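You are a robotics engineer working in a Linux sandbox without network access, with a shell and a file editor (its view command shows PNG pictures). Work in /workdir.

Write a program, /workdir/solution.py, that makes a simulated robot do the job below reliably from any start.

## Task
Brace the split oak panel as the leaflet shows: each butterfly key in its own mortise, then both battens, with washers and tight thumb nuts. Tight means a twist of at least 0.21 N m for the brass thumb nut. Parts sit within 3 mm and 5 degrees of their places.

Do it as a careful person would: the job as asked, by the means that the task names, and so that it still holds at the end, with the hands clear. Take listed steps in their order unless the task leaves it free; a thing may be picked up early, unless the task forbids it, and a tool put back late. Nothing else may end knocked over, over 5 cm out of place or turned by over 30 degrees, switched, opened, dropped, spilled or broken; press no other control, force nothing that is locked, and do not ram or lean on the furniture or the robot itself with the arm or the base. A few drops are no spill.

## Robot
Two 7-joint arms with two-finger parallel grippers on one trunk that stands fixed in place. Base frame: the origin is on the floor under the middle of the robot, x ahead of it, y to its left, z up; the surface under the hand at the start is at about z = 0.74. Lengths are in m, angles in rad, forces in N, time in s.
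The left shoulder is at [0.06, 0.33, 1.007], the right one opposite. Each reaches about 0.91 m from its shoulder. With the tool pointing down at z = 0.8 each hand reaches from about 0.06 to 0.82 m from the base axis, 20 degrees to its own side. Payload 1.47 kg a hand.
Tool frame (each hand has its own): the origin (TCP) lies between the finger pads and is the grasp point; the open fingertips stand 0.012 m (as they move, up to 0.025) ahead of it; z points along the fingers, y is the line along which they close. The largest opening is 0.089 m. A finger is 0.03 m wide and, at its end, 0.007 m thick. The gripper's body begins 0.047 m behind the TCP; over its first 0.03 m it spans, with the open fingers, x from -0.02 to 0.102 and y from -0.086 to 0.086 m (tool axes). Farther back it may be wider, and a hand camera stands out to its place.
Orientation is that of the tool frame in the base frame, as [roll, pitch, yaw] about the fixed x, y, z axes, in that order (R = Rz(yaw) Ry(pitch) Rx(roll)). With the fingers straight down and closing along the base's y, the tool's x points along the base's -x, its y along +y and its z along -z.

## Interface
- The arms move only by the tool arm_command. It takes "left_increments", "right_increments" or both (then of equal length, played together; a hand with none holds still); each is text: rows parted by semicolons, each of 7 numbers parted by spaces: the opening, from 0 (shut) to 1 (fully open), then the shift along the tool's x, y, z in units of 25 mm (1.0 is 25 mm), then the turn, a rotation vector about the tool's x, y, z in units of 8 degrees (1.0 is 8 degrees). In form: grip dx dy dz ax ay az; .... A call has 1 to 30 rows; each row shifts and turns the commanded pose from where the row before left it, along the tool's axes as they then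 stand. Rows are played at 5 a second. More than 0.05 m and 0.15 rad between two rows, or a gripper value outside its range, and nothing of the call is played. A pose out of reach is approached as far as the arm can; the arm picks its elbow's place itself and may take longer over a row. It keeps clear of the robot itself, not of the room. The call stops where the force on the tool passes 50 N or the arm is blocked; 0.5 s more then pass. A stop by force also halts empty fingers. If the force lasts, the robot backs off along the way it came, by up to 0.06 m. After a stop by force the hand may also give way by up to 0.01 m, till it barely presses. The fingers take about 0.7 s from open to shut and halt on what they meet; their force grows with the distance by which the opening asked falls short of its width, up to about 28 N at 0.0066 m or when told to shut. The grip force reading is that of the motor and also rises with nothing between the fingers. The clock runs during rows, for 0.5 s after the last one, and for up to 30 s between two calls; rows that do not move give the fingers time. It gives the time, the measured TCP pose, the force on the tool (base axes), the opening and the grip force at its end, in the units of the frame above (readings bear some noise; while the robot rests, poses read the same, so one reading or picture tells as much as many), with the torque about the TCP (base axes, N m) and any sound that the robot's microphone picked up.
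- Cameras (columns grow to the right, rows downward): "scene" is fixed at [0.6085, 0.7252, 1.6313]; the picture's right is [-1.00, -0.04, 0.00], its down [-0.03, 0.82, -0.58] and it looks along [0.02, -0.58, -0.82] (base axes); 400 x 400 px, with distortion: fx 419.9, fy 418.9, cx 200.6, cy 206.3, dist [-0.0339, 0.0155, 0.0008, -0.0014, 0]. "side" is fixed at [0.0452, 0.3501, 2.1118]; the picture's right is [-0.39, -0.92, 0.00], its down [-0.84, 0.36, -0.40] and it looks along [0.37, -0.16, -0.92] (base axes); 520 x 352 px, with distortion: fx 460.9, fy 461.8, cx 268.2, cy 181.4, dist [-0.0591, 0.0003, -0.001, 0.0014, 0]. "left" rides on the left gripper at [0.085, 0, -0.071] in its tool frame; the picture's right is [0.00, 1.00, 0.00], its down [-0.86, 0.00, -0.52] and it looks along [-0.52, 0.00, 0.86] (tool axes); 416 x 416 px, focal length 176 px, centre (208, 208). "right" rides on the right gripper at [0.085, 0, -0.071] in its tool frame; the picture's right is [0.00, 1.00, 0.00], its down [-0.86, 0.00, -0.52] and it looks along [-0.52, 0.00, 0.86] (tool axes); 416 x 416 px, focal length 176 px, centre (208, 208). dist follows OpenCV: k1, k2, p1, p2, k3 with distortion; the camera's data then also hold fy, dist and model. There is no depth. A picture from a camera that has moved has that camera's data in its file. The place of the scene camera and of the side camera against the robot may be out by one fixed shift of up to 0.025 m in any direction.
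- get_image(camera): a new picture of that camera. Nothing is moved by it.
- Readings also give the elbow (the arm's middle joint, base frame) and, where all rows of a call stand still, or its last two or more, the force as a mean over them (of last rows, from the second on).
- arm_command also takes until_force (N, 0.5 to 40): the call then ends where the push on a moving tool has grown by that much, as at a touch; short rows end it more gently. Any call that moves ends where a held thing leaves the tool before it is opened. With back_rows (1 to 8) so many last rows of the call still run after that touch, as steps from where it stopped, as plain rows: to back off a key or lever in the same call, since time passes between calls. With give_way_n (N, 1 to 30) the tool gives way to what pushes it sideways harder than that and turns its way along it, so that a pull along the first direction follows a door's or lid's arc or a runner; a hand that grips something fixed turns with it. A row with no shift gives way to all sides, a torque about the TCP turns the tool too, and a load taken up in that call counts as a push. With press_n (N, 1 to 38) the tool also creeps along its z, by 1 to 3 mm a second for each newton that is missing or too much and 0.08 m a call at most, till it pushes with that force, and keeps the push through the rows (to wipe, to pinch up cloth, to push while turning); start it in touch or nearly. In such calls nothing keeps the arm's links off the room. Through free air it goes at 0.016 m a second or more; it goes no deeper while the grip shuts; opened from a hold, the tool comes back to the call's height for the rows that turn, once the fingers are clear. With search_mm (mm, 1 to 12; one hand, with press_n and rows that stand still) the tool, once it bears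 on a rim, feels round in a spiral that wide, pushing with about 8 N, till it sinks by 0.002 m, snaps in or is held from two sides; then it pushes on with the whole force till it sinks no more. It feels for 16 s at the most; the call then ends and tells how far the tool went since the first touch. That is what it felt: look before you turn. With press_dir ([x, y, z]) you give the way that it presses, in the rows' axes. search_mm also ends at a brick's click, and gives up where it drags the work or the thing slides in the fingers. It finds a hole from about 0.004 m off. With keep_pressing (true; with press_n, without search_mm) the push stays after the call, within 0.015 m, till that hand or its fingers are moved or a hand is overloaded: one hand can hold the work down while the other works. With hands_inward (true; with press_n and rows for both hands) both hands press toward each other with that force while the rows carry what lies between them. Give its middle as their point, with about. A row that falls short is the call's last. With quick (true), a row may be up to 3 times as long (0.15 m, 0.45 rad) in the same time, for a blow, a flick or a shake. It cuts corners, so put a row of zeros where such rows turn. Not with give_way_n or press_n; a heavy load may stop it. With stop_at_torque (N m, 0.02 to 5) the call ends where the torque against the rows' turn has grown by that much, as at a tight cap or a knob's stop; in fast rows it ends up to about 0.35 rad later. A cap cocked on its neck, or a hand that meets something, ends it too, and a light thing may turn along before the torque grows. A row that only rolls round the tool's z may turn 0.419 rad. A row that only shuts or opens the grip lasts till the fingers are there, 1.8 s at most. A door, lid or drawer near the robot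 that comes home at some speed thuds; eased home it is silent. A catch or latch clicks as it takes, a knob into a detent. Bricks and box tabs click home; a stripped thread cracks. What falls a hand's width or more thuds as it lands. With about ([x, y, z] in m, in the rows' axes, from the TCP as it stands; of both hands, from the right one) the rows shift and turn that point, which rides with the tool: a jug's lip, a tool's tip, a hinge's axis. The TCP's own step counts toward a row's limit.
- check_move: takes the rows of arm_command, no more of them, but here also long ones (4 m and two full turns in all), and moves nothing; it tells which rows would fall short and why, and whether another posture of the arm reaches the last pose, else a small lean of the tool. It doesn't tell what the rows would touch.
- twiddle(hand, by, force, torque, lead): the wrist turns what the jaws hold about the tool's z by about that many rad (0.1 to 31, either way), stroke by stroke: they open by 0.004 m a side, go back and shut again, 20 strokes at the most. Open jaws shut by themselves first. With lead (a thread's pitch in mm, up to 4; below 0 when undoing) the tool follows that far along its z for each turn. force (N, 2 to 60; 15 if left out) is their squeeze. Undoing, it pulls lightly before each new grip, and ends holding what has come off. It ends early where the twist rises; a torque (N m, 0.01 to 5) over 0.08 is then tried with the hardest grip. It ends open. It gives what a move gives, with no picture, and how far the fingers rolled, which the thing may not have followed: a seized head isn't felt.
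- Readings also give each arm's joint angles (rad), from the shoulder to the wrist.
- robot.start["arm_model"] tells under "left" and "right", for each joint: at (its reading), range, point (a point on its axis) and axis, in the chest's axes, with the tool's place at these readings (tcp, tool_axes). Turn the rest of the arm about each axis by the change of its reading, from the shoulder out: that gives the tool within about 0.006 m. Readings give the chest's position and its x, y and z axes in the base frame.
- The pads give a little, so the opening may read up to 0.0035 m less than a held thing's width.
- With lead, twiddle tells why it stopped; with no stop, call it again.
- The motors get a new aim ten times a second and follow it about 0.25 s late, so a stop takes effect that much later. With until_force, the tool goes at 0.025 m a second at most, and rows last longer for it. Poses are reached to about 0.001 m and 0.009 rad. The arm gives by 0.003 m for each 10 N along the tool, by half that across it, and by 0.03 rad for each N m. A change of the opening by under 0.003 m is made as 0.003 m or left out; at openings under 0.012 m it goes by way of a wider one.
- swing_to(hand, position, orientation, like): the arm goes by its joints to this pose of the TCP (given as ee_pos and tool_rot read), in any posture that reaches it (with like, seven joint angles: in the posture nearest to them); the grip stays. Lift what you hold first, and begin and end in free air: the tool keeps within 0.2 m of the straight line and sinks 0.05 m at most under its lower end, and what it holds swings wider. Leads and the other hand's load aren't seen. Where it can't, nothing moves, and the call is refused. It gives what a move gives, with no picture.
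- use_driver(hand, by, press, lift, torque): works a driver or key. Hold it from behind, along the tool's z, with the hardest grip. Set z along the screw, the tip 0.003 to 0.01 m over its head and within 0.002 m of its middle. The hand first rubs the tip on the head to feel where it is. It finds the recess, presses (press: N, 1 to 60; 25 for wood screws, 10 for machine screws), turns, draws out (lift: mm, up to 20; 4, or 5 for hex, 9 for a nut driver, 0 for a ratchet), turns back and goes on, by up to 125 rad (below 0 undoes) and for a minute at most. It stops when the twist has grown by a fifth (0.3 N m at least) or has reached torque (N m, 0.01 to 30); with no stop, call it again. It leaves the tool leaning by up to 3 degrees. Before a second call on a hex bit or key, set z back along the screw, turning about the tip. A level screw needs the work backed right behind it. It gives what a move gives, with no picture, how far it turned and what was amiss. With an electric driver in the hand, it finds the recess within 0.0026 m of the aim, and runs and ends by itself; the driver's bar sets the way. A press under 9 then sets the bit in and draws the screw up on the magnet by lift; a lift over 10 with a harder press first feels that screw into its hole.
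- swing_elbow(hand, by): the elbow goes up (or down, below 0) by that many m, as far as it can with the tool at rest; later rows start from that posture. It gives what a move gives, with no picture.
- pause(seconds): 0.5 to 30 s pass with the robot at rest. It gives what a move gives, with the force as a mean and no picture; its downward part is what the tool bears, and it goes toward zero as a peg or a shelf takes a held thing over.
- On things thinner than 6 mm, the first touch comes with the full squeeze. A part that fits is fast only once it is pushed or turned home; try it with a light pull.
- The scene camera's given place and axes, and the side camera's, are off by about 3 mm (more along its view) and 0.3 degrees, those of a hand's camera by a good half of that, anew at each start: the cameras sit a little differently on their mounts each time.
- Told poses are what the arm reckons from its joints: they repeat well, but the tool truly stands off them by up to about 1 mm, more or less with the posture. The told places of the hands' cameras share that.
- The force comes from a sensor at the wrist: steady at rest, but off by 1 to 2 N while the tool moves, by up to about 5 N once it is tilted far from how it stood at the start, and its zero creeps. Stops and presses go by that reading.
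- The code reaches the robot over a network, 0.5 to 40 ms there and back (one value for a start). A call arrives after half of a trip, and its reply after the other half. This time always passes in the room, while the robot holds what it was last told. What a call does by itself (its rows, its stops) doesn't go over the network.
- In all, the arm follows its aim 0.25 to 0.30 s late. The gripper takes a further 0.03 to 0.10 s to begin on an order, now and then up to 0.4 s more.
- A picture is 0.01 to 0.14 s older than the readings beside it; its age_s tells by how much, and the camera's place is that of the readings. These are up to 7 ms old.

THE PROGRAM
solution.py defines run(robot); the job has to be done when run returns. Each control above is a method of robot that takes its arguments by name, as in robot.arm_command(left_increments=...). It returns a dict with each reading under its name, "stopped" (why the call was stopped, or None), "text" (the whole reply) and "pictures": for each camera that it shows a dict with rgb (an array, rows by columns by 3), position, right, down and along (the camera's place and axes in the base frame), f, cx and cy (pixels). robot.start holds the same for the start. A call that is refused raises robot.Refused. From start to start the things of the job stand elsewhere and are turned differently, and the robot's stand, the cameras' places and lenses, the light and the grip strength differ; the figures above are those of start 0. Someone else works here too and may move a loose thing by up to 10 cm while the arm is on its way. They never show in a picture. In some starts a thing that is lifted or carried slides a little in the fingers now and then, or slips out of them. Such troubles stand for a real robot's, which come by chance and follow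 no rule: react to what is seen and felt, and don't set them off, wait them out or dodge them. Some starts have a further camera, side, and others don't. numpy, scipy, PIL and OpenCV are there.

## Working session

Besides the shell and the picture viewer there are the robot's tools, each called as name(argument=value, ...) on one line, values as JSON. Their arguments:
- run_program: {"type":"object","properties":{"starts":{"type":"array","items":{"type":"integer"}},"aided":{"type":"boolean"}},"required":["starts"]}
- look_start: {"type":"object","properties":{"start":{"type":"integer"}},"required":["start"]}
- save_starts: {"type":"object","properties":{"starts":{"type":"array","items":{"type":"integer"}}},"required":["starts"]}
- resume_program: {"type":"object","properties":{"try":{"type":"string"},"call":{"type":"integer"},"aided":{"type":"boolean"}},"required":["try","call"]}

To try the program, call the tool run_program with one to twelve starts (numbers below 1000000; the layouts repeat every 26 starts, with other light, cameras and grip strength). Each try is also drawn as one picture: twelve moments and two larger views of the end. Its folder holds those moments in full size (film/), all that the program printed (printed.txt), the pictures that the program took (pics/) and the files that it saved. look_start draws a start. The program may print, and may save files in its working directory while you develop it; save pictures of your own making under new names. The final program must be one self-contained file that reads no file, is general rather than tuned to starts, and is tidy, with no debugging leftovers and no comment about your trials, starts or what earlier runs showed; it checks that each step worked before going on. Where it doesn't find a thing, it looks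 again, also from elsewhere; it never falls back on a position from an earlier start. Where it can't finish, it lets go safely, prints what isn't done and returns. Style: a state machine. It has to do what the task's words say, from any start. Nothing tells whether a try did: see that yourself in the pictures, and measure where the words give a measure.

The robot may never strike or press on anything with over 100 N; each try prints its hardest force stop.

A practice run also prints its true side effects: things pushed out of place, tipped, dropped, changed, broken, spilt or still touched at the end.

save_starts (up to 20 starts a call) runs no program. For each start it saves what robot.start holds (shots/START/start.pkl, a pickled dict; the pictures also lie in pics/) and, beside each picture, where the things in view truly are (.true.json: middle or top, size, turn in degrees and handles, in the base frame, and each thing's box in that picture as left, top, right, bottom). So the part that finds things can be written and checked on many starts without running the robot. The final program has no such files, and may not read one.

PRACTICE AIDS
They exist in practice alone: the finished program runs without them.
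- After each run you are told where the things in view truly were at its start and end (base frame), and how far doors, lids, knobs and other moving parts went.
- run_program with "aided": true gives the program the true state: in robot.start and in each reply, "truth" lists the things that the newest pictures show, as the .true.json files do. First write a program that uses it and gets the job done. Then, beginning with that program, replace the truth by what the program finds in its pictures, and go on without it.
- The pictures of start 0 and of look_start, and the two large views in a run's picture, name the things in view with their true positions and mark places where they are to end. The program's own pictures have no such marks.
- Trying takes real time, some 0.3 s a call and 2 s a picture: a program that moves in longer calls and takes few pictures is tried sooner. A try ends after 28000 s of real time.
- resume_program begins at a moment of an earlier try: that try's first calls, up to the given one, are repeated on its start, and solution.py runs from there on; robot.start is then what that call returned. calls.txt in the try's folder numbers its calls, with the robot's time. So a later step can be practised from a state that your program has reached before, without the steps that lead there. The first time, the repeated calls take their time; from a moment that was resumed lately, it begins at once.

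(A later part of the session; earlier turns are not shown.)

```bash
cd /workdir; cat src/a_head.py src/b_view.py src/c_panel.py src/d_parts.py
```

```text
"""Brace the split oak panel: butterfly keys, battens, washers, thumb nuts.

Lengths are in metres and angles in radians. A pose is a 4 x 4 matrix. A part's own frame has
its origin in the middle of the part's underside, z up and x along its length.
"""
import copy
import math
from dataclasses import dataclass, replace
from enum import Enum, auto
from functools import cached_property, lru_cache
from itertools import product

import cv2
import numpy as np
from scipy.ndimage import gaussian_filter
from scipy.spatial.transform import Rotation

# --------------------------------------------------------------------------- the kit

TABLE_Z = 0.74
PANEL_SIZE = (0.200, 0.340)         # across and along the split
PANEL_HEIGHT = 0.030                # its top over the table
CRADLE_MARGIN = 0.013               # the mat and the corner blocks round the panel
MAT_HEIGHT, BLOCK_HEIGHT, BLOCK_LENGTH = 0.004, 0.015, 0.047
STUD_HEIGHT = 0.038
STUD_X, STUD_Y = 0.068, 0.085
MORTISE_DEPTH = 0.009
MORTISE_PLAY = np.array([0.0010, 0.0013, 0.0010])
NUT_LEAD_IN = 0.006                 # a nut slides this far down its stud before the thread takes
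THREAD_PITCH_MM = 1.0
TIGHT = 0.21                        # N m
LEAFLET_WIDTH, LEAFLET_DEPTH, LEAFLET_HEIGHT = 0.418, 0.20, 0.27
LEAFLET_LEAN = 0.152                # its ridge stands this far behind its front edge


@dataclass(frozen=True)
class Shape:
    name: str
    kind: str
    length: float
    width: float
    height: float
    bevel: float
    waist: float = 0.0
    bore: float = 0.0
    collar: float = 0.0             # the height of the narrow neck under a nut's head

    @property
    def round(self):
        return self.kind in ("washer", "nut")

    @property
    def middle(self):
        return np.array([0.0, 0.0, self.height / 2])


KEYS = (Shape("extra large key", "key", 0.075, 0.0305, 0.022, 0.0012, waist=0.0128),
        Shape("medium key", "key", 0.053, 0.0240, 0.022, 0.0012, waist=0.0106),
        Shape("large key", "key", 0.064, 0.0273, 0.022, 0.0012, waist=0.0117),
        Shape("small key", "key", 0.042, 0.0207, 0.022, 0.0012, waist=0.0091))
MORTISE_Y = dict(zip(KEYS, (-0.138, -0.030, 0.028, 0.138)))
BATTEN = Shape("batten", "batten", 0.190, 0.026, 0.018, 0.0008, bore=0.0075)
WASHER = Shape("washer", "washer", 0.024, 0.024, 0.008, 0.0006, bore=0.007)
NUT = Shape("thumb nut", "nut", 0.028, 0.028, 0.016, 0.0010, bore=0.006, collar=0.0045)
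COLLAR_WIDTH = 0.0185


# --------------------------------------------------------------------------- geometry

UP = np.array([0.0, 0.0, 1.0])


def pose(position=(0.0, 0.0, 0.0), turn=(0.0, 0.0, 0.0)):
    result = np.eye(4)
    result[:3, :3] = cv2.Rodrigues(np.array(turn, float))[0]
    result[:3, 3] = position
    return result


def flat(x, y, z, yaw=0.0):
    return pose((x, y, z), (0.0, 0.0, yaw))


def raised(frame, by):
    return flat(0.0, 0.0, by) @ frame


def apply(frame, points):
    return points @ frame[:3, :3].T + frame[:3, 3]


def heading(frame):
    return math.atan2(frame[1, 0], frame[0, 0])


def wrap(angle, period=2 * math.pi):
    return (angle + period / 2) % period - period / 2


def unit(vectors):
    return vectors / (np.linalg.norm(vectors, axis=-1, keepdims=True) + 1e-12)


def angle_between(a, b):
    return math.atan2(np.linalg.norm(np.cross(a, b)), np.dot(a, b))


def distance(a, b):
    """How far apart two points are as seen from above."""
    return math.hypot(a[0] - b[0], a[1] - b[1])


def ramp(values, low, high):
    return np.clip((values - low) / (high - low), 0.0, 1.0)


def at_height(points, z):
    return np.column_stack([points, np.full(len(points), z)])


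def rectangle(length, width):
    return np.array([[-1, -1], [1, -1], [1, 1], [-1, 1]]) * [length / 2, width / 2]


def bow_tie(length, width, waist):
    return np.array([[-length, -width], [0, -waist], [length, -width],
                     [length, width], [0, waist], [-length, width]]) / 2


def circle(diameter, corners=32):
    angles = np.arange(corners) * 2 * math.pi / corners
    return np.column_stack([np.cos(angles), np.sin(angles)]) * diameter / 2


def outline(shape):
    """The part's outline from above, counter-clockwise."""
    if shape.round:
        return circle(shape.length)
    if shape.kind == "key":
        return bow_tie(shape.length, shape.width, shape.waist)
    return rectangle(shape.length, shape.width)


def bores(shape):
    """The middles of the part's holes."""
    return {"key": [], "batten": [(-STUD_X, 0.0), (STUD_X, 0.0)]}.get(shape.kind, [(0.0, 0.0)])


def mortise(key):
    return bow_tie(*(np.array([key.length, key.width, key.waist]) + MORTISE_PLAY)) + [0.0, MORTISE_Y[key]]


def along_edges(polygon, z, spacing, margin=0.0):
    """Points on a polygon's sides, and the side's outward normal at each."""
    points, normals = [], []
    for a, b in zip(polygon, np.roll(polygon, -1, axis=0)):
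        length = np.linalg.norm(b - a)
        count = max(1, round((length - 2 * margin) / spacing))
        shares = (margin + (np.arange(count) + 0.5) / count * (length - 2 * margin)) / length
        points.append(a + shares[:, None] * (b - a))
        normals.append(np.tile([b[1] - a[1], a[0] - b[0]], (count, 1)) / length)
    return at_height(np.concatenate(points), z), at_height(np.concatenate(normals), 0.0)


def box_corners(x, y, z):
    return np.array([[a, b, c] for a in x for b in y for c in z])


# --------------------------------------------------------------------------- the robot's build

SHOULDER = {"left": np.array([0.06, 0.33, 1.007]), "right": np.array([0.06, -0.33, 1.007])}
SIDE = {"left": 1, "right": -1}
WRIST_BACK, WRIST_OFFSET = 0.247, 0.076     # the wrist's centre behind the TCP and beside its axis
WRIST_NEAREST, WRIST_REACH = 0.21, 0.632    # from the shoulder, short of a folded and of a stretched arm
MAX_OPENING = 0.089
FINGER_HALF_WIDTH = 0.0155


def fingertip(opening):
    """How far the fingertips stand ahead of the TCP: they swing on 55 mm links."""
    sine = (opening / 2 - 0.0085) / 0.055
    return 0.0254 - 0.055 * (1 - math.sqrt(1 - sine * sine))


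def finger_blocks(opening):
    """Convex pieces of both fingers and their links, as corner points in the tool frame."""
    tip, inner = fingertip(opening), opening / 2
    width = (-FINGER_HALF_WIDTH, FINGER_HALF_WIDTH)
    blocks = []
    for side in (-1, 1):
        def section(y0, y1, z):
            return box_corners(width, (side * y0, side * y1), (z,))
        blocks.append(np.vstack([section(inner, inner + 0.007, tip), section(inner, inner + 0.008, tip - 0.017)]))
        blocks.append(np.vstack([section(inner, inner + 0.012, tip - 0.017), section(inner, inner + 0.018, tip - 0.045)]))
        blocks.append(np.vstack([section(inner, inner + 0.018, tip - 0.045), section(inner, inner + 0.044, tip - 0.070)]))
    return blocks


BODY_BLOCKS = [box_corners((-0.028, 0.035), (-0.046, 0.046), (-0.047, -0.085)),     # palm
               box_corners((-0.060, 0.045), (-0.050, 0.050), (-0.085, -0.300)),     # wrist
               box_corners((0.060, 0.115), (-0.022, 0.022), (-0.047, -0.100))]      # camera
# --------------------------------------------------------------------------- pictures

CAMERA_MOUNT = np.array([[0.0, -0.8558, -0.5173, 0.085],      # a hand camera in its tool frame
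                         [1.0, 0.0, 0.0, 0.0],
                         [0.0, -0.5173, 0.8558, -0.071],
                         [0.0, 0.0, 0.0, 1.0]])
GRIPPER_BODY_ROW = 340      # below this row a hand camera sees only its own gripper
TINTS = np.array([[1 / 3, 1, 0.5], [1 / 3, -1, 0.5], [1 / 3, 0, -1]], np.float32)  # light, red, yellow


class View:
    """A picture from a hand camera, with the tool's pose at that moment."""

    def __init__(self, picture, tool, opening, mount=CAMERA_MOUNT, cast=0.0):
        self.rgb = np.asarray(picture["rgb"], np.float32)
        self.focal = picture["f"]
        self.centre = np.array([picture["cx"], picture["cy"]]) - 0.5
        self.tool, self.opening, self.mount = tool, opening, mount
        self.cast = cast        # the tint that the oak has in this camera
        self.tint = np.log(cv2.GaussianBlur(self.rgb, (0, 0), 0.6) + 6.0) @ TINTS
        self.clear = np.zeros(self.rgb.shape[:2], np.uint8)
        self.clear[2:GRIPPER_BODY_ROW, 2:-2] = 1
        for block in finger_blocks(opening):
            self.hide(apply(tool, block))

    @property
    def camera(self):
        return self.tool @ self.mount

    @cached_property
    def ground(self):
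        """The prevailing tint round each pixel. Hidden pixels go alternately high and low, so they cancel."""
        scale, offset = np.float32([40, 250, 120]), np.float32([0, 100, 90])
        code = np.clip(self.tint * scale + offset, 1, 254).astype(np.uint8)
        rows, columns = np.nonzero(self.clear == 0)
        code[rows, columns] = ((rows + columns) % 2 * 255)[:, None]
        return (cv2.medianBlur(code, 81) + np.float32(0.5) - offset) / scale

    def project(self, points, camera=None):
        camera = self.camera if camera is None else camera
        local = (points - camera[:3, 3]) @ camera[:3, :3]
        return self.centre + self.focal * local[..., :2] / np.maximum(local[..., 2:], 1e-3)

    def hide(self, points):
        """Rule out the pixels covered by a convex thing with these corners."""
        pixels = np.clip(self.project(points), -3000, 3000)
        cv2.fillConvexPoly(self.clear, cv2.convexHull(np.round(pixels).astype(np.int32)), 0)

    def without(self, bodies):
        """The same view with these convex things ruled out."""
        other = copy.copy(self)
        other.clear = self.clear.copy()
        other.__dict__.pop("ground", None)
        for corners in bodies:
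            other.hide(corners)
        return other

    def sample(self, image, pixels, method=cv2.INTER_LINEAR):
        pixels = np.clip(pixels, -9, 9999).astype(np.float32)
        return cv2.remap(image, pixels.reshape(len(pixels), -1, 2), None, method).reshape(
            pixels.shape[:-1] + image.shape[2:])

    def sees(self, points):
        return self.sample(self.clear, self.project(points), cv2.INTER_NEAREST) > 0

    def from_above(self, image, grid, z):
        """An image laid on the level plane z, cell by cell, and which of the cells are in view."""
        pixels = self.project(grid.points(z))
        return self.sample(image, pixels), self.sample(self.clear, pixels, cv2.INTER_NEAREST) > 0


@dataclass(frozen=True)
class Grid:
    """Square cells over the table: rows go along x, columns along y."""
    x: float
    y: float
    rows: int
    columns: int
    cell: float

    @classmethod
    def around(cls, centre, half_x, half_y, cell):
        return cls(centre[0] - half_x, centre[1] - half_y,
                   round(2 * half_x / cell) + 1, round(2 * half_y / cell) + 1, cell)

    def points(self, z):
        x, y = np.meshgrid(self.x + self.cell * np.arange(self.rows),
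                           self.y + self.cell * np.arange(self.columns), indexing="ij")
        return np.stack([x, y, np.full_like(x, z)], axis=-1)

    def place(self, row, column):
        return np.array([self.x + row * self.cell, self.y + column * self.cell])

    def index(self, points):
        return (points[..., :2] - [self.x, self.y]) / self.cell

    def values(self, image, points):
        rows, columns = np.moveaxis(np.round(self.index(points)).astype(int), -1, 0)
        return image[np.clip(rows, 0, self.rows - 1), np.clip(columns, 0, self.columns - 1)]

    def paint(self, polygons, value=1.0, image=None):
        image = np.zeros((self.rows, self.columns), np.float32) if image is None else image
        for polygon in polygons:
            corners = np.round(self.index(polygon)[:, ::-1] * 16).astype(np.int32)
            cv2.fillPoly(image, [corners], float(value), shift=4)
        return image


def turned(polygon, yaw):
    return polygon @ flat(0, 0, 0, yaw)[:2, :2].T


# --------------------------------------------------------------------------- fitting edges

@dataclass
class Edges:
    """Short pieces of a thing's edges in its own frame, each with the normals of the two faces that meet in it."""
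    points: np.ndarray
    normals: np.ndarray
    others: np.ndarray
    spacing: float
    creases: np.ndarray = None      # of a solid: whether a piece shows between two faces in view, or as an outline
                                    # without these, every piece shows, and its normal points from light to dark


def find_edges(view, edges, frame, reach):
    """Look across each edge piece, `reach` pixels each way, for the sharpest change of colour.

    Returns the pixels found, the edge normals in the picture and how sharp each change is.
    """
    points = apply(frame, edges.points)
    normals, others = edges.normals @ frame[:3, :3].T, edges.others @ frame[:3, :3].T
    tangents = unit(np.cross(others, normals))
    middle = view.project(points)
    along = view.project(points + tangents * edges.spacing / 2) - middle
    across = unit(along[:, ::-1] * [1, -1])
    across *= np.sign(np.sum(across * (view.project(points + normals * 1e-3) - middle), axis=1))[:, None]
    step, lag = 0.25, 4
    offsets = np.arange(-reach - step * (lag + 1), reach + step * (lag + 1.5), step)
    pixels = (middle[:, None, None] + offsets[:, None, None] * across[:, None, None]
              + np.linspace(-0.8, 0.8, 5)[:, None] * along[:, None, None])
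    profile = np.sqrt(np.maximum(view.sample(view.rgb, pixels, cv2.INTER_CUBIC).mean(axis=2), 1.0))
    change = profile[:, :-2 * lag] - profile[:, 2 * lag:]
    if edges.creases is None:
        sharpness = change @ [0.8, 0.6, -0.2]
    else:
        grey = change.mean(axis=2, keepdims=True)
        sharpness = np.sqrt(3 * grey[..., 0] ** 2 + 6 * np.sum((change - grey) ** 2, axis=2))
    offsets = offsets[lag:-lag]
    best = np.argmax(sharpness[:, 1:-1] * (1 - 0.3 * (offsets[1:-1] / reach) ** 2), axis=1) + 1
    before, peak, after = (sharpness[np.arange(len(best)), best + k] for k in (-1, 0, 1))
    bend = np.minimum(before - 2 * peak + after, -1e-6)
    found = offsets[best] + step * np.clip((before - after) / (2 * bend), -1, 1)
    usable = view.sample(view.clear, middle[:, None] + np.array([-2.0, 0.0, 2.0])[:, None] * across[:, None],
                         cv2.INTER_NEAREST).all(axis=1)
    if edges.creases is not None:
        sight = unit(view.camera[:3, 3] - points)
        usable &= sum(np.sum(sight * faces, axis=1) > 0.12 for faces in (normals, others)) == 1 + edges.creases
        usable &= np.abs(np.sum(sight * tangents, axis=1)) < 0.9
    return middle + found[:, None] * across, across, np.where(usable, np.maximum(peak, 1e-3), 0.0)


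def solve(residuals, values, spread, rounds=4):
    """Robust Gauss-Newton. `residuals` gives pixel errors and their weights; `spread` holds values near 0."""
    for _ in range(rounds):
        errors, weights = residuals(values)
        slopes = np.column_stack([(residuals(values + 1e-5 * axis)[0] - errors) / 1e-5
< truncated lines 369-370 >
...(np.abs(errors[weights > 0]))) if np.any(weights > 0) else 1.0
        weights = weights / (1 + (errors / scale) ** 2) ** 2 / scale ** 2
        values = values - np.linalg.solve(slopes.T @ (slopes * weights[:, None]) + np.diag(spread ** -2.0),
                                          slopes.T @ (weights * errors) + values / spread ** 2)
    return values


def edge_weights(sharpness, faint):
    return np.where(sharpness > faint, np.minimum(sharpness / (4 * faint), 1.0), 0.0)


@dataclass
class Fit:
    frame: np.ndarray
    match: float        # the share of the edges in view that lie where the fit puts them
    seen: float         # the share of the edges that is in view


def fit_pose(views, edges, frame, spread, reaches, faint=0.25, in_hand=False):
    """Move `frame`, within `spread` (shifts and turns in its own axes), till its edges meet the pictures'.

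    The frame of a thing `in_hand` is given in the tool's frame.
    """
    def frames(v):
        return [(view.tool if in_hand else np.eye(4)) @ frame @ pose(v[:3], v[3:]) for view in views]

    def residuals(v):
        return np.concatenate([np.sum((view.project(apply(there, edges.points)) - pixels) * across, axis=1)
                               for view, there, (pixels, across, _) in zip(views, frames(v), found)]), weights

    values = np.zeros(6)
    for turn, reach in enumerate((*reaches, 3.0)):
        found = [find_edges(view, edges, there, reach) for view, there in zip(views, frames(values))]
        sharpness = np.concatenate([each[2] for each in found])
        weights = edge_weights(sharpness, faint)
        if turn < len(reaches):
            values = solve(residuals, values, np.array(spread, float))
    good = (np.abs(residuals(values)[0]) < 1.0) & (sharpness > faint)
    return Fit(frame @ pose(values[:3], values[3:]), good.sum() / max(np.sum(sharpness > 0), 1),
               float(np.mean(sharpness > 0)))
# --------------------------------------------------------------------------- the panel

def panel_edges(open_mortises):
    """The panel's rim and its empty mortises, in a frame on the middle of its top."""
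    points, normals = along_edges(rectangle(*PANEL_SIZE), 0.0, 0.006, margin=0.045)
    for key in open_mortises:
        more, outward = along_edges(mortise(key), 0.0, 0.005, margin=0.002)
        points, normals = np.vstack([points, more]), np.vstack([normals, -outward])
    return Edges(points, normals, np.tile(UP, (len(points), 1)), 0.005)


def studs(panel):
    """A level frame on the top of each stud."""
    return [panel @ flat(sx * STUD_X, sy * STUD_Y, STUD_HEIGHT) for sy in (-1, 1) for sx in (1, -1)]


def find_panel(view):
    """Search a picture for the oak board with its four mortises; its frame, or None."""
    grid = Grid.around((0.60, 0.10), 0.50, 0.70, 0.004)
    z = TABLE_Z + PANEL_HEIGHT
    warmth, seen = view.from_above(view.rgb[..., 0] - view.rgb[..., 2], grid, z)
    low, high = np.percentile(warmth[seen], [40, 98])
    oak = np.where(seen, np.clip((warmth - (low + high) / 2) / (high - low) * 4, -1, 1), 0).astype(np.float32)
    patch = Grid.around((0, 0), 0.24, 0.24, grid.cell)
    guesses = []
    for yaw in np.radians(np.arange(-90, 90, 3)):
        template = patch.paint([turned(rectangle(*np.add(PANEL_SIZE, 0.07)), yaw)], -1.0)
        patch.paint([turned(rectangle(*PANEL_SIZE), yaw)], 1.0, template)
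        patch.paint([turned(mortise(key), yaw) for key in KEYS], -1.0, template)
        _, score, _, (column, row) = cv2.minMaxLoc(cv2.filter2D(oak, -1, template, borderType=cv2.BORDER_CONSTANT))
        guesses.append((score, yaw, *grid.place(row, column)))
    _, yaw, x, y = max(guesses)
    fits = [fit_pose([view], panel_edges(KEYS), flat(x, y, z, yaw + turn), (0.01, 0.01, 0.003, 0.004, 0.004, 0.05),
                     (6, 4, 2.5), faint=0.6) for turn in (0.0, math.pi)]
    best = max(fits, key=lambda fit: fit.match)
    if best.match < 0.8 or best.seen < 0.5:
        return None
    return flat(*best.frame[:3, 3], heading(best.frame))


def calibrate(views, panel, open_mortises):
    """Fit the camera's true mount and the panel's frame to pictures taken at different wrist angles."""
    edges = panel_edges(open_mortises)
    spread = np.array([0.003] * 3 + [0.006] * 3 + [0.01, 0.01, 0.003, 0.05, 1.0])
    values = np.zeros(11)      # the mount's error, the panel's shift and turn, and how far edges look displaced

    def unpack(v):
        return CAMERA_MOUNT @ pose(v[:3], v[3:6]), panel @ flat(*v[6:10])

    for reach in (7, 4, 2.5):
        mount, frame = unpack(values)
        for view in views:
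            view.mount = mount
        found = [find_edges(view, edges, frame, reach) for view in views]
        weights = np.concatenate([edge_weights(sharpness, 0.6) for _, _, sharpness in found])

        def residuals(v):
            mount, frame = unpack(v)
            points = apply(frame, edges.points)
            return np.concatenate([np.sum((view.project(points, view.tool @ mount) - pixels) * across, axis=1)
                                   for view, (pixels, across, _) in zip(views, found)]) + v[10], weights

        values = solve(residuals, values, spread)
    errors = np.abs(residuals(values)[0][weights > 0])
    if len(errors) < 150 or np.median(errors) > 0.6:
        return None
    return unpack(values)


def oak_tint(views, panel):
    points = apply(panel, Grid.around((0, 0), 0.09, 0.16, 0.005).points(0.0).reshape(-1, 3))
    return np.median(np.vstack([view.sample(view.tint, view.project(points))[view.sees(points)] for view in views]),
                     axis=0)


def panel_corners(panel, margin=0.0):
    rim = rectangle(*np.add(PANEL_SIZE, 2 * margin))
    return apply(panel, np.vstack([at_height(rim, 0.0), at_height(rim, -PANEL_HEIGHT)]))


# --------------------------------------------------------------------------- the leaflet

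def leaflet_corners(leaflet):
    """The leaflet stands like a tent; its frame lies mid-way along its front edge, x pointing into it."""
    width = (-LEAFLET_WIDTH / 2, LEAFLET_WIDTH / 2)
    return apply(leaflet, np.vstack([box_corners((0.0, LEAFLET_DEPTH), width, (0.0,)),
                                     box_corners((LEAFLET_LEAN,), width, (LEAFLET_HEIGHT,))]))


def find_leaflet(views, panel):
    """Search for the long white edge where the leaflet meets the table; its frame, or None."""
    grid = Grid.around(panel[:2, 3], 0.5, 0.5, 0.003)
    total, count = 0.0, 0.01
    for view in views:
        light, seen = view.from_above(view.rgb[..., 2], grid, TABLE_Z)
        white = ramp(light / np.percentile(light[seen], 30), 1.8, 2.6)
        total, count = total + np.where(seen, 2 * white - 1, 0), count + seen
    white = (total / count).astype(np.float32)
    patch = Grid.around((0, 0), 0.27, 0.27, grid.cell)
    guesses = []
    for yaw in np.radians(np.arange(-30, 31)):
        front = patch.paint([turned(rectangle(0.03, LEAFLET_WIDTH + 0.08), yaw)])
        paper = patch.paint([turned(rectangle(0.015, LEAFLET_WIDTH) + [0.0075, 0.0], yaw)])
        template = paper / paper.sum() - front * (1 - paper) / np.sum(front * (1 - paper))
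        _, score, _, (column, row) = cv2.minMaxLoc(cv2.filter2D(white, -1, template, borderType=cv2.BORDER_CONSTANT))
        guesses.append((score, yaw, *grid.place(row, column)))
    score, yaw, x, y = max(guesses)
    return flat(x, y, TABLE_Z, yaw) @ flat(-grid.cell, 0.0, 0.0) if score > 1.0 else None
# --------------------------------------------------------------------------- the loose parts

@dataclass(eq=False)
class Part:
    shape: Shape
    frame: np.ndarray
    score: float = 0.0
    inspected: bool = False         # whether its frame comes from a close look from all sides

    @property
    def position(self):
        return apply(self.frame, self.shape.middle)[:2]

    @property
    def tilt(self):
        return angle_between(self.frame[:3, 2], UP)

    def corners(self, grow=0.0):
        """The corners of a convex body round the part."""
        rim = outline(self.shape)
        rim = rim + grow * np.sign(rim)
        return apply(self.frame, np.vstack([at_height(rim, 0.0), at_height(rim, self.shape.height)]))

    @property
    def footprint(self):
        return cv2.convexHull(np.float32(self.corners()[:, :2]))[:, 0]


def likeness(kind, contrast):
    """How well a tint, taken against the ground round it, suits the top of a part of this kind."""
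    light, red, yellow = np.moveaxis(contrast, -1, 0)
    if kind == "key":
        return (ramp(red + 0.3 * light, 0.02, 0.07) * ramp(light, 0.65, 0.45)
                * ramp(red, 0.45, 0.3) * ramp(yellow, 0.5, 0.35))
    if kind == "batten":
        return ramp(light, 0.2, 0.45) * ramp(yellow, 0.5, 0.35) * ramp(yellow, -0.1, 0.0)
    if kind == "washer":
        return ramp(light, 0.35, 0.7) * ramp(yellow, 0.0, -0.08)
    return ramp(yellow + 0.5 * light, 0.3, 0.5) * ramp(yellow, -0.1, 0.03) * ramp(red, 0.45, 0.3)


def evidence(views, kind, grid, z):
    """Blend the views on the plane z: likeness, and the edges' directions as doubled angles."""
    total, weights = np.zeros((grid.rows, grid.columns, 3), np.float32), 0.0
    for view in views:
        tint, seen = view.from_above(view.tint, grid, z)
        ground, _ = view.from_above(view.ground, grid, z)
        down, across = (cv2.Sobel(tint * np.float32([1, 2, 0.7]), -1, *order, scale=1 / 8) for order in ((0, 1), (1, 0)))
        a, b, c = (np.sum(p * q, axis=2) for p, q in ((down, down), (down, across), (across, across)))
        strength = a + c + (grid.cell * 9) ** 2
        rays = unit(grid.points(z) - view.camera[:3, 3])
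        weight = (cv2.erode(seen.astype(np.uint8), None) * rays[..., 2] ** 4).astype(np.float32)[..., None]
        total += weight * np.dstack([likeness(kind, tint - ground), (a - c) / strength, 2 * b / strength])
        weights = weights + weight
    return total / (weights + 0.01)


def template(shape, yaw, cell):
    """What `evidence` shows of a part's top: like inside and unlike round it, with edges between."""
    reach = cell * math.ceil((math.hypot(shape.length, shape.width) / 2 + 0.008) / cell)
    fine = Grid.around((0, 0), reach + cell / 3, reach + cell / 3, cell / 3)
    top = fine.paint([turned(outline(shape), yaw)])
    fine.paint([turned(circle(shape.bore) + middle, yaw) for middle in bores(shape)], 0.0, top)
    solid = top.astype(np.uint8)
    depth = (cv2.distanceTransform(solid, cv2.DIST_L2, 5) - cv2.distanceTransform(1 - solid, cv2.DIST_L2, 5)) * fine.cell
    inside, outside = (depth > 0.001) & (depth < 0.008), (depth < -0.001) & (depth > -0.007)
    down, across = np.gradient(cv2.GaussianBlur(top, (0, 0), 1.5))
    slope = np.hypot(down, across) + 1e-9
    layers = np.dstack([inside / inside.sum() - outside / outside.sum(),
                        (down ** 2 - across ** 2) / slope / slope.sum(), 2 * down * across / slope / slope.sum()])
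    return 9 * cv2.resize(layers.astype(np.float32), None, fx=1 / 3, fy=1 / 3, interpolation=cv2.INTER_AREA)


def match(views, shapes, grid, base=TABLE_Z):
    """Where parts of these shapes, all of one kind, may lie on the level `base`: best first, none overlapping."""
    layers = cv2.split(evidence(views, shapes[0].kind, grid, base + shapes[0].height))
    found = []
    for shape in shapes:
        yaws = np.linspace(0, math.pi, 1 if shape.round else round(shape.length / grid.cell), endpoint=False)
        best, best_yaw = np.zeros_like(layers[0]), np.zeros_like(layers[0])
        for yaw in yaws:
            like, *edge = (cv2.filter2D(layer, -1, kernel, borderType=cv2.BORDER_CONSTANT)
                           for layer, kernel in zip(layers, cv2.split(template(shape, yaw, grid.cell))))
            score = np.sqrt(np.maximum(like, 0) * np.maximum(sum(edge), 0))
            best_yaw[score > best], best = yaw, np.maximum(score, best)
        for row, column in zip(*np.nonzero((best == cv2.dilate(best, np.ones((9, 9)))) & (best > 0.25))):
            found.append(Part(shape, flat(*grid.place(row, column), base, best_yaw[row, column]), best[row, column]))
    kept = []
    for part in sorted(found, key=lambda part: -part.score):
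        if not any(overlap(part, other) for other in kept):
            kept.append(part)
    return kept


def overlap(part, other):
    hulls = [each.footprint * 1000 for each in (part, other)]
    return cv2.intersectConvexConvex(*hulls)[0] > 0.15 * min(map(cv2.contourArea, hulls))


@lru_cache(maxsize=None)
def part_edges(shape, spacing=0.003):
    """A part's rims, bores and upright corners. Of a bevel, the middle makes the outline."""
    def ring(diameter):
        return circle(diameter, round(math.pi * diameter / spacing) + 2)

    def add(points, normals, others, crease):
        pieces.append((points, *np.broadcast_arrays(normals, others, points)[:2], np.full(len(points), crease)))

    pieces = []
    body = ring(shape.length) if shape.round else outline(shape)
    rims = [(body, shape.collar, -1, shape.bevel), (body, shape.height, 1, shape.bevel)]
    rims += [(ring(shape.bore)[::-1] + middle, z, cap, 0.0)
             for middle in bores(shape) for z, cap in ((0.0, -1), (shape.height, 1))]
    for (rim, z, cap, bevel), crease in product(rims, (False, True)):
        margin = 0.002 if bevel and not shape.round else 0.0
        points, normals = along_edges(rim, z - cap * bevel * (1 if crease else 0.5), spacing, margin)
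        add(points - normals * bevel * (0 if crease else 0.5), normals, cap * UP, crease)
    if shape.collar:        # its rim shows only from underneath
        points, normals = along_edges(ring(COLLAR_WIDTH), 0.0005, spacing)
        add(points, unit(normals - 0.3 * UP), -UP, True)
    sides = along_edges(body, 0.0, 1.0)[1]
    levels = np.arange(shape.collar + 0.004, shape.height - 0.003, spacing)
    for corner, before, after in zip(body, np.roll(sides, 1, axis=0), sides):
        if np.cross(before, after)[2] > 0:
            add(np.array([[*corner, z] for z in levels]), before, after, False)
    points, normals, others, creases = map(np.concatenate, zip(*pieces))
    return Edges(points, normals, others, spacing * 0.7, creases)


def bare_table(views, panel, grid):
    """For each cell, how surely it shows the bare wood of the table that the panel lies on."""
    around = apply(panel, along_edges(rectangle(*np.add(PANEL_SIZE, 0.14)), -PANEL_HEIGHT, 0.004)[0])
    total, weights = 0.0, 0.02
    for view in views:
        samples = view.sample(view.ground, view.project(around))[view.sees(around)]
        if len(samples) >= 20:
            tint, seen = view.from_above(view.tint, grid, TABLE_Z)
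            bare = np.all(np.abs(tint - np.median(samples, axis=0)) < [0.55, 0.06, 0.13], axis=2)
            weight = seen * unit(grid.points(TABLE_Z) - view.camera[:3, 3])[..., 2] ** 4
            total, weights = total + weight * bare, weights + weight
    return cv2.medianBlur(np.float32(np.zeros((grid.rows, grid.columns)) + total / weights), 5)
```

```bash
cd /workdir; cat src/e_hands.py; cat src/f_search.py
```

```text
# --------------------------------------------------------------------------- the arms

FINGERS_DOWN = np.diag([-1.0, 1.0, -1.0, 1.0])
WRIST_TURN_LIMIT = 2.6
REST_POSTURE = [-0.55, -0.38, 0.0, 2.19, 0.0, 1.33, -0.6]       # the elbow up and no joint near a stop
ROW_SHIFT, ROW_TURN = 0.025, math.radians(8)        # the units of a row


class Setback(Exception):
    """A step did not work out; the job looks again and carries on from what it finds."""


def tool_pose(position, yaw, tilt=0.0):
    """Fingers down, the camera's side facing yaw + pi; a tilt about the closing line raises the camera."""
    return flat(*position, yaw) @ FINGERS_DOWN @ pose(turn=(0.0, tilt, 0.0))


def yaw_and_lean(tool):
    """Split an orientation into a turn about the vertical and, after it, a lean about a level axis."""
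    axis = np.cross([0.0, 0.0, -1.0], tool[:3, 2])
    lean = unit(axis) * math.atan2(np.linalg.norm(axis), -tool[2, 2])
    return heading(pose(turn=-lean) @ tool @ FINGERS_DOWN), lean


def wrist(hand, tool):
    """The wrist's distance from the shoulder, and the last joint's turn from the middle of its range."""
    x, y, z = (tool[:3, 3] - SHOULDER[hand]) @ tool[:3, :3]
    return math.hypot(z - WRIST_BACK, math.hypot(x, y) - WRIST_OFFSET), math.atan2(y, x)


def in_reach(hand, tool, slack=0.0):
    span, turn = wrist(hand, tool)
    return WRIST_NEAREST - 0.04 < span < WRIST_REACH + slack and abs(turn) < WRIST_TURN_LIMIT + 10 * slack


def bearing(hand, point):
    return math.atan2(point[1] - SHOULDER[hand][1], point[0] - SHOULDER[hand][0])


def between(hand, start, goal, shift=0.04, turn=0.13, start_turn=None):
    """Poses on the straight way from start to goal; the wrist goes round the way its joint allows."""
    (yaw0, lean0), (yaw1, lean1) = yaw_and_lean(start), yaw_and_lean(goal)
    start_turn = wrist(hand, start)[1] if start_turn is None else start_turn
    expected = wrist(hand, goal)[1] - start_turn + bearing(hand, goal[:3, 3]) - bearing(hand, start[:3, 3])
    swing = wrap(yaw1 - yaw0)
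    if abs(swing) > 0.25:
        swing = expected + wrap(swing - expected)
    way = goal[:3, 3] - start[:3, 3]
    count = max(1, math.ceil(max(np.linalg.norm(way) / shift, math.hypot(swing, np.linalg.norm(lean1 - lean0)) / turn)))
    return [pose(start[:3, 3] + way * share, lean0 + (lean1 - lean0) * share) @ flat(0, 0, 0, yaw0 + swing * share)
            @ FINGERS_DOWN for share in np.arange(1, count + 1) / count]


class Hand:
    """One arm with its gripper and camera."""

    def __init__(self, robot, name, readings):
        self.robot, self.name, self.readings = robot, name, readings
        self.grip = min(1.0, self.opening / MAX_OPENING)
        self.mount, self.cast = CAMERA_MOUNT, 0.0
        self.rest = tool_pose(SHOULDER[name] + [0.30, SIDE[name] * 0.21, 0.04], math.pi)
        self.held_width = 0.0
        self.held = None            # the part between the fingers, with its frame in the tool's

    def read(self, what):
        return np.array(self.readings[f"{self.name}_{what}"], float)

    @property
    def tool(self):
        return pose(self.read("ee_pos"), Rotation.from_euler("xyz", self.read("tool_rot")).as_rotvec())

    @property
    def opening(self):
        return float(self.read("grip_width"))

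    @property
    def turn(self):
        return SIDE[self.name] * self.read("joint angles")[6]

    @property
    def wound_up(self):
        """The elbow drifts sideways as the arm works, and would in the end wind the shoulder up to its stops."""
        return abs(self.read("joint angles")[2]) > 1.2

    @property
    def holding(self):
        return self.held is not None and abs(self.opening - self.held_width) < 0.003

    def call(self, control, **arguments):
        try:
            reply = getattr(self.robot, control)(**arguments)
        except self.robot.Refused as refusal:
            raise Setback(f"{control} was refused: {refusal}") from refusal
        self.readings.update(reply)
        return reply

    def look(self):
        picture = self.call("get_image", camera=self.name)["pictures"][self.name]
        return View(picture, self.tool, self.opening, self.mount, self.cast)

    def play(self, steps, **options):
        """Play steps (shift and turn in the tool's axes); why the arm stopped early, or None."""
        for first in range(0, len(steps), 30):
            rows = [[self.grip, *np.divide(step[:3], ROW_SHIFT), *np.divide(step[3:], ROW_TURN)]
                    for step in steps[first:first + 30]]
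            text = ";".join(" ".join(f"{value:.5f}" for value in row) for row in rows)
            stopped = self.call("arm_command", **{f"{self.name}_increments": text}, **options)["stopped"]
            if stopped:
                return stopped
        return None

    def steps_through(self, goals):
        here, turn, steps = self.tool, self.turn, []
        for goal in goals:
            for there in between(self.name, here, goal, start_turn=turn):
                step = np.linalg.inv(here) @ there
                steps.append(np.r_[step[:3, 3], Rotation.from_matrix(step[:3, :3]).as_rotvec()])
                here = there
            turn = None
        return steps

    def miss(self, goal):
        error = np.linalg.inv(self.tool) @ goal
        return np.linalg.norm(error[:3, 3]), Rotation.from_matrix(error[:3, :3]).magnitude()

    def go(self, *goals, opening=None):
        """Move through free air by way of these poses."""
        if opening is not None:
            self.grip = min(1.0, opening / MAX_OPENING)
        stopped = self.play(self.steps_through(goals) + [np.zeros(6)])
        if not stopped and 0.005 < self.miss(goals[-1])[0] < 0.05:
            stopped = self.play(self.steps_through(goals[-1:]))
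        gap, angle = self.miss(goals[-1])
        if stopped or gap > 0.008 or angle > 0.05:
            self.check_hold()
            raise Setback(f"the {self.name} hand did not get where it was sent ({stopped or 'out of reach'})")

    def swing_to_rest(self):
        self.call("swing_to", hand=self.name, position=self.rest[:3, 3].tolist(),
                  orientation=Rotation.from_matrix(self.rest[:3, :3]).as_euler("xyz").tolist(), like=REST_POSTURE)

    def raise_elbow(self):
        _, lift, swivel, *_ = self.read("joint angles")
        if abs(math.sin(lift) * math.sin(swivel)) > 0.2:
            self.call("swing_elbow", hand=self.name, by=0.2)

    def settle(self, goal, within=0.0003, tries=4):
        """Go to a pose close by and nudge till the tool stands over it; the joints move in small jumps."""
        self.go(goal)
        for _ in range(tries):
            tool = self.tool
            error, twist = goal[:3, 3] - tool[:3, 3], Rotation.from_matrix(goal[:3, :3] @ tool[:3, :3].T).as_rotvec()
            if np.linalg.norm(error[:2]) < within and abs(error[2]) < 0.001 and abs(twist[2]) < 0.007:
                break
            self.play([0.6 * np.r_[error @ tool[:3, :3], twist @ tool[:3, :3]]])

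    def feel(self, rise, force, shift=0.004):
        """Move straight up or down till something pushes back; whether something did."""
        return self.feel_to(raised(self.tool, rise), force, shift)

    def feel_to(self, goal, force, shift=0.004):
        way = (np.linalg.inv(self.tool) @ goal)[:3, 3]
        count = max(1, math.ceil(np.linalg.norm(way) / shift))
        step = np.r_[way / count, 0.0, 0.0, 0.0]
        touched = self.play([step] * count, until_force=force) is not None
        self.check_hold()
        return touched

    def check_hold(self):
        if self.held and not self.holding:
            raise Setback(f"the {self.held.shape.name} slipped from the {self.name} hand")

    def press(self, force, rows=4, **options):
        """Push straight down with this force."""
        return self.play([np.zeros(6)] * rows, press_n=force,
                         press_dir=[round(float(v), 4) for v in -self.tool[2, :3]], **options)

    def roll(self, angle, **options):
        """Turn about the tool's own axis, clockwise as seen from above; why the arm stopped early, or None."""
        count = math.ceil(abs(angle) / 0.41)
        return self.play([np.r_[np.zeros(5), angle / count]] * count, **options) if abs(angle) > 0.05 else None

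    def resists(self, twist):
        """Turn what is gripped slowly clockwise; whether it comes to push back with this twist."""
        return "torque" in (self.play([np.r_[np.zeros(5), 0.02]] * 20, stop_at_torque=twist) or "")

    def open_to(self, opening):
        self.grip = min(1.0, opening / MAX_OPENING)
        self.play([np.zeros(6)])


def overhead(hand, spot, height):
    """A pose whose camera looks down on a spot of the table from this height, with the fingers out of the way."""
    above = flat(*SHOULDER[hand][:2], TABLE_Z + height, bearing(hand, spot))
    far = min(distance(spot, SHOULDER[hand]), 0.82)
    for tilt, outward in ((0.54, 0.0), (0.35, 0.0), (0.15, 0.0), (0.0, 0.03), (0.0, 0.08), (0.0, 0.13)):
        tool = tool_pose((0.0, 0.0, 0.0), math.pi, tilt)
        tool = above @ pose([far + outward, 0.0, 0.0] - (tool @ CAMERA_MOUNT)[:3, 3]) @ tool
        if wrist(hand, tool)[0] > WRIST_NEAREST:
            break
    return tool


def close_up(hand, spot, height, turn):
    """A pose that shows a spot slantwise from close by, leaning about it as far as the arm's reach asks."""
    for lean in (0.0, 0.2, -0.2, 0.4, -0.4, 0.6, 0.8):
        tool = (flat(*spot[:2], TABLE_Z + 0.02, bearing(hand, spot)) @ pose(turn=(0.0, -lean, 0.0))
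                @ tool_pose((0.0, 0.0, height - 0.02), math.pi + turn))
        if WRIST_NEAREST < wrist(hand, tool)[0] < WRIST_REACH - 0.015:
            break
    return tool
# --------------------------------------------------------------------------- parts that lie anyhow

class Palette:
    """The colours that the parts have in this light, learned from pictures of them."""
    BINS = np.array([24, 48, 48])
    LOWEST, STEP = np.float32([-2.6, -0.6, -1.1]), np.float32([0.15, 0.025, 0.04])

    def __init__(self):
        self.counts = {kind: np.zeros(self.BINS, np.float32) for kind in ("key", "batten", "washer", "nut")}

    def codes(self, view):
        cells = np.clip(((view.tint - view.cast - self.LOWEST) / self.STEP).astype(int), 0, self.BINS - 1)
        return np.ravel_multi_index(tuple(np.moveaxis(cells, -1, 0)), self.BINS)

    def count(self, codes):
        return np.bincount(codes, minlength=self.BINS.prod()).reshape(self.BINS).astype(np.float32)

    def learn(self, view, parts):
        codes = self.codes(view)
        for part in parts:
            if unit(view.camera[:3, 3] - part.frame[:3, 3])[2] > 0.55:
                inside = np.zeros_like(view.clear)
                for z in np.linspace(part.shape.collar, part.shape.height, 6):
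                    rim = view.project(apply(part.frame, at_height(outline(part.shape), z)))
                    cv2.fillPoly(inside, [np.round(rim * 16).astype(np.int32)], 1, shift=4)
                inside = cv2.erode(inside, np.ones((5, 5))) & view.clear
                self.counts[part.shape.kind] += self.count(codes[inside > 0])

    def chances(self, views, kind):
        """For each pixel of these views, how likely it is to show a part of this kind."""
        codes = [self.codes(view) for view in views]
        own = gaussian_filter(self.counts[kind], (1.5, 1.0, 1.0))
        every = sum(self.count(code[view.clear > 0]) for code, view in zip(codes, views))
        every = gaussian_filter(every, (1.0, 0.6, 0.6))
        own, every = own / (own.sum() + 1), every / (every.sum() + 1)
        return [(own / (own + every + 1e-5)).ravel()[code] for code in codes]


def stances(shape):
    """The turns that bring a part from upright to each way in which it can stand."""
    quarter = math.pi / 2
    turns = [(0.0, 0.0, 0.0), (quarter, 0.0, 0.0)]
    turns += {"nut": [(2 * quarter, 0.0, 0.0)], "key": [(0.0, quarter, 0.0)]}.get(shape.kind, [])
    return [pose(turn=turn) for turn in turns]


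class Silhouettes:
    """Rates poses of a part by how well its outline parts its own colour from the rest in some views."""

    def __init__(self, views, shape, palette):
        self.views, self.shape = views, shape
        self.chances = palette.chances(views, shape.kind)
        edges = part_edges(shape, 0.018 if shape is BATTEN else 0.007)
        outer = ~edges.creases & (np.sum(edges.points[:, :2] * edges.normals[:, :2], axis=1) > 0)
        for middle in bores(shape):
            outer &= np.linalg.norm(edges.points[:, :2] - middle, axis=1) > shape.bore
        self.points, self.faces = edges.points[outer], (edges.normals[outer], edges.others[outer])

    def rate(self, frames, blur):
        """From 0 to 1 for each frame; the blur, in metres, sets how near a miss still counts."""
        total, weights = 0.0, 0.05 * len(self.points)
        outward = unit(sum(self.faces))
        tangents = unit(np.cross(*self.faces)).T
        probes = np.vstack([self.points - outward * min(1.5 * blur, 0.004), self.points + outward * 2 * blur])
        probes = np.float32(np.column_stack([probes, np.ones(len(probes))]).T)
        for view, chance in zip(self.views, self.chances):
            local = np.float32((np.linalg.inv(view.camera) @ frames)[:, :3])
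            eye = -np.einsum("nij,ni->nj", local[:, :, :3], local[:, :, 3])
            front, other = (eye @ faces.T > np.sum(faces * self.points, axis=1) for faces in self.faces)
            weight = (front != other) * np.sqrt(np.maximum(1 - (unit(eye) @ tangents) ** 2, 0))
            x, y, depth = np.moveaxis(local @ probes, 1, 0)
            scale = np.float32(view.focal) / np.maximum(depth, 0.01)
            size = blur * view.focal / np.median(np.linalg.norm(eye, axis=1))
            layers = np.dstack([cv2.GaussianBlur(chance, (0, 0), size * 0.6), view.clear.astype(np.float32)])
            columns, rows = np.float32(view.centre[0] + x * scale), np.float32(view.centre[1] + y * scale)
            inner, outer = np.split(cv2.remap(layers, columns, rows, cv2.INTER_LINEAR), 2, axis=1)
            weight = weight * inner[..., 1] * outer[..., 1]
            total = total + np.sum(weight * inner[..., 0] * (1 - outer[..., 0]), axis=1)
            weights = weights + weight.sum(axis=1)
        return total / weights

    def spots(self, relief, grid):
        """The places on a grid where the views agree on the part's colour: the likeliest first."""
        points = grid.points(0.0)
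        floor = WORK_AREA.values(relief.heights, points)
        best = 0.0
        for share in (0.4, 0.9):
            points[..., 2] = floor + share * self.shape.height
            votes, weights = 0.0, 0.1
            for view, chance in zip(self.views, self.chances):
                weight = view.sees(points) * unit(view.camera[:3, 3] - points)[..., 2] ** 2
                votes, weights = votes + weight * view.sample(chance, view.project(points)), weights + weight
            best = np.maximum(best, votes / weights * (WORK_AREA.values(relief.tent, points) < 0.005))
        heat = cv2.GaussianBlur(np.float32(best ** 2), (0, 0), self.shape.length / 4 / grid.cell)
        rows, columns = np.nonzero((heat == cv2.dilate(heat, np.ones((9, 9)))) & (heat > 0.02))
        order = np.argsort(-heat[rows, columns])
        return [grid.place(row, column) for row, column in zip(rows[order], columns[order])]

    def rest(self, frames, relief):
        """Let parts in these frames down, or up, till they touch what is under them."""
        points = self.points @ np.swapaxes(frames[..., :3, :3], -1, -2) + frames[..., None, :3, 3]
        frames[..., 2, 3] += np.max(WORK_AREA.values(relief.floor, points) - points[..., 2], axis=-1)

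    def climb(self, spot, relief, stance=None):
        """Try many ways for the part to lie round a spot, level in a stance or else anyhow, and improve on the best."""
        shape, random = self.shape, np.random.default_rng(1)
        level = stance is not None
        count, tries = (1500, 300) if level else (8000, 1600)
        turns = Rotation.from_rotvec(random.uniform(0, 2 * math.pi, (count, 1)) * UP)
        if not level:
            steepest = min(1.5, 0.1 / shape.length)
            turns = turns * Rotation.from_euler("YX", random.uniform(-1, 1, (count, 2)) * [steepest, math.pi])
        frames = np.tile(stance if level else np.eye(4), (count, 1, 1))
        frames[:, :3, :3] = turns.as_matrix() @ frames[:, :3, :3]
        middles = spot + random.normal(size=(count, 2)) * (0.003 + shape.length / 10)
        frames[:, :2, 3] = middles - frames[:, :2, :3] @ shape.middle
        self.rest(frames, relief)
        scores = self.rate(frames, 0.004)
        radii = np.array([math.hypot(shape.width, shape.height), shape.length, shape.length]) / 2
        for keep, step in zip(np.repeat([150, 75, 40, 20, 10, 6, 4], 2), np.repeat([4, 3, 3, 2, 1.4, 1, 0.6], 2) / 1000):
            frames = frames[np.argsort(-scores)[:keep]]
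            size = (len(frames), tries // len(frames) + 3)
            noise = random.normal(size=(*size, 6)) * step * (random.random((*size, 6)) < 0.6)
            noise[:, 1::3, 0] *= shape.length / shape.width
            noise[:, 0] = 0.0
            turns = noise[..., 3:] / radii
            if level:
                turns = noise[..., 5:] / radii[2] * stance[2, :3]
            moves = np.tile(np.eye(4), (*size, 1, 1))
            moves[..., :3, :3] = Rotation.from_rotvec(turns.reshape(-1, 3)).as_matrix().reshape(*size, 3, 3)
            moves[..., :3, 3] = noise[..., :3] + shape.middle - moves[..., :3, :3] @ shape.middle
            children = frames[:, None] @ moves
            if level or step > 0.0025:
                self.rest(children, relief)
            rated = self.rate(children.reshape(-1, 4, 4), max(step, 0.0012)).reshape(size)
            frames, scores = children[np.arange(len(frames)), rated.argmax(axis=1)], rated.max(axis=1)
        return Part(shape, frames[scores.argmax()], scores.max())

    def search(self, spot, relief):
        """The part's likeliest pose round a spot. Its inner edges decide between poses of like outline."""
        shape, found = self.shape, []
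        guesses = [self.climb(spot, relief, stance) for stance in stances(shape)] + [self.climb(spot, relief)]
        guesses.append(Part(shape, turned_over(guesses[-1]), guesses[-1].score))
        for guess in guesses:
            if guess.score > 0.7 * max(other.score for other in guesses):
                level = guess not in guesses[-2:]
                turns = 0.002 + 0.1 * (np.abs(guess.frame[2, :3]) if level else np.ones(3))
                fit = fit_pose(self.views, part_edges(shape), guess.frame, (0.002, 0.002, 0.002, *turns), (4, 3, 2))
                score = self.rate(fit.frame[None], 0.0012)[0]
                found.append((fit.match + 0.5 * score + 0.07 * level, Part(shape, fit.frame, score * fit.match, True)))
        return levelled(max(found, key=lambda each: each[0], default=(0.0, guesses[0]))[1], relief)


def turned_over(part):
    return part.frame @ pose(2 * part.shape.middle, (math.pi, 0.0, 0.0))


def turned_about_middle(part, turn):
    middle = apply(part.frame, part.shape.middle)
    return replace(part, frame=pose(middle, turn) @ pose(-middle) @ part.frame)


def squared_up(part):
    """The part turned into the nearest way in which it can stand."""
    sides = np.vstack([part.frame[:3, :3].T, -part.frame[:3, :3].T])
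    top = sides[np.argmax(sides[:, 2])]
    return turned_about_middle(part, unit(np.cross(top, UP)) * angle_between(top, UP))


def lying(part):
    """The part as it will come to lie once it is let go just over the table."""
    square = squared_up(part)
    return replace(square, frame=raised(square.frame, TABLE_Z - square.corners()[:, 2].min()))


def levelled(part, relief):
    """The same part in its plainest frame, and standing squarely on what is under it if it very nearly does."""
    if part.tilt > math.pi / 2 and not part.shape.collar:
        part = replace(part, frame=turned_over(part))
    if part.shape.round:
        part = replace(part, frame=part.frame @ flat(0, 0, 0, math.atan2(part.frame[2, 1], part.frame[2, 0])))
    square = squared_up(part)
    if np.abs(square.corners() - part.corners())[:, 2].max() > 0.0018:
        return part
    core = apply(square.frame, 0.8 * part_points(part.shape) + 0.2 * part.shape.middle)
    gap = square.corners()[:, 2].min() - WORK_AREA.values(relief.floor, core).max()
    return replace(square, frame=raised(square.frame, -gap if abs(gap) < 0.003 else 0.0))
```

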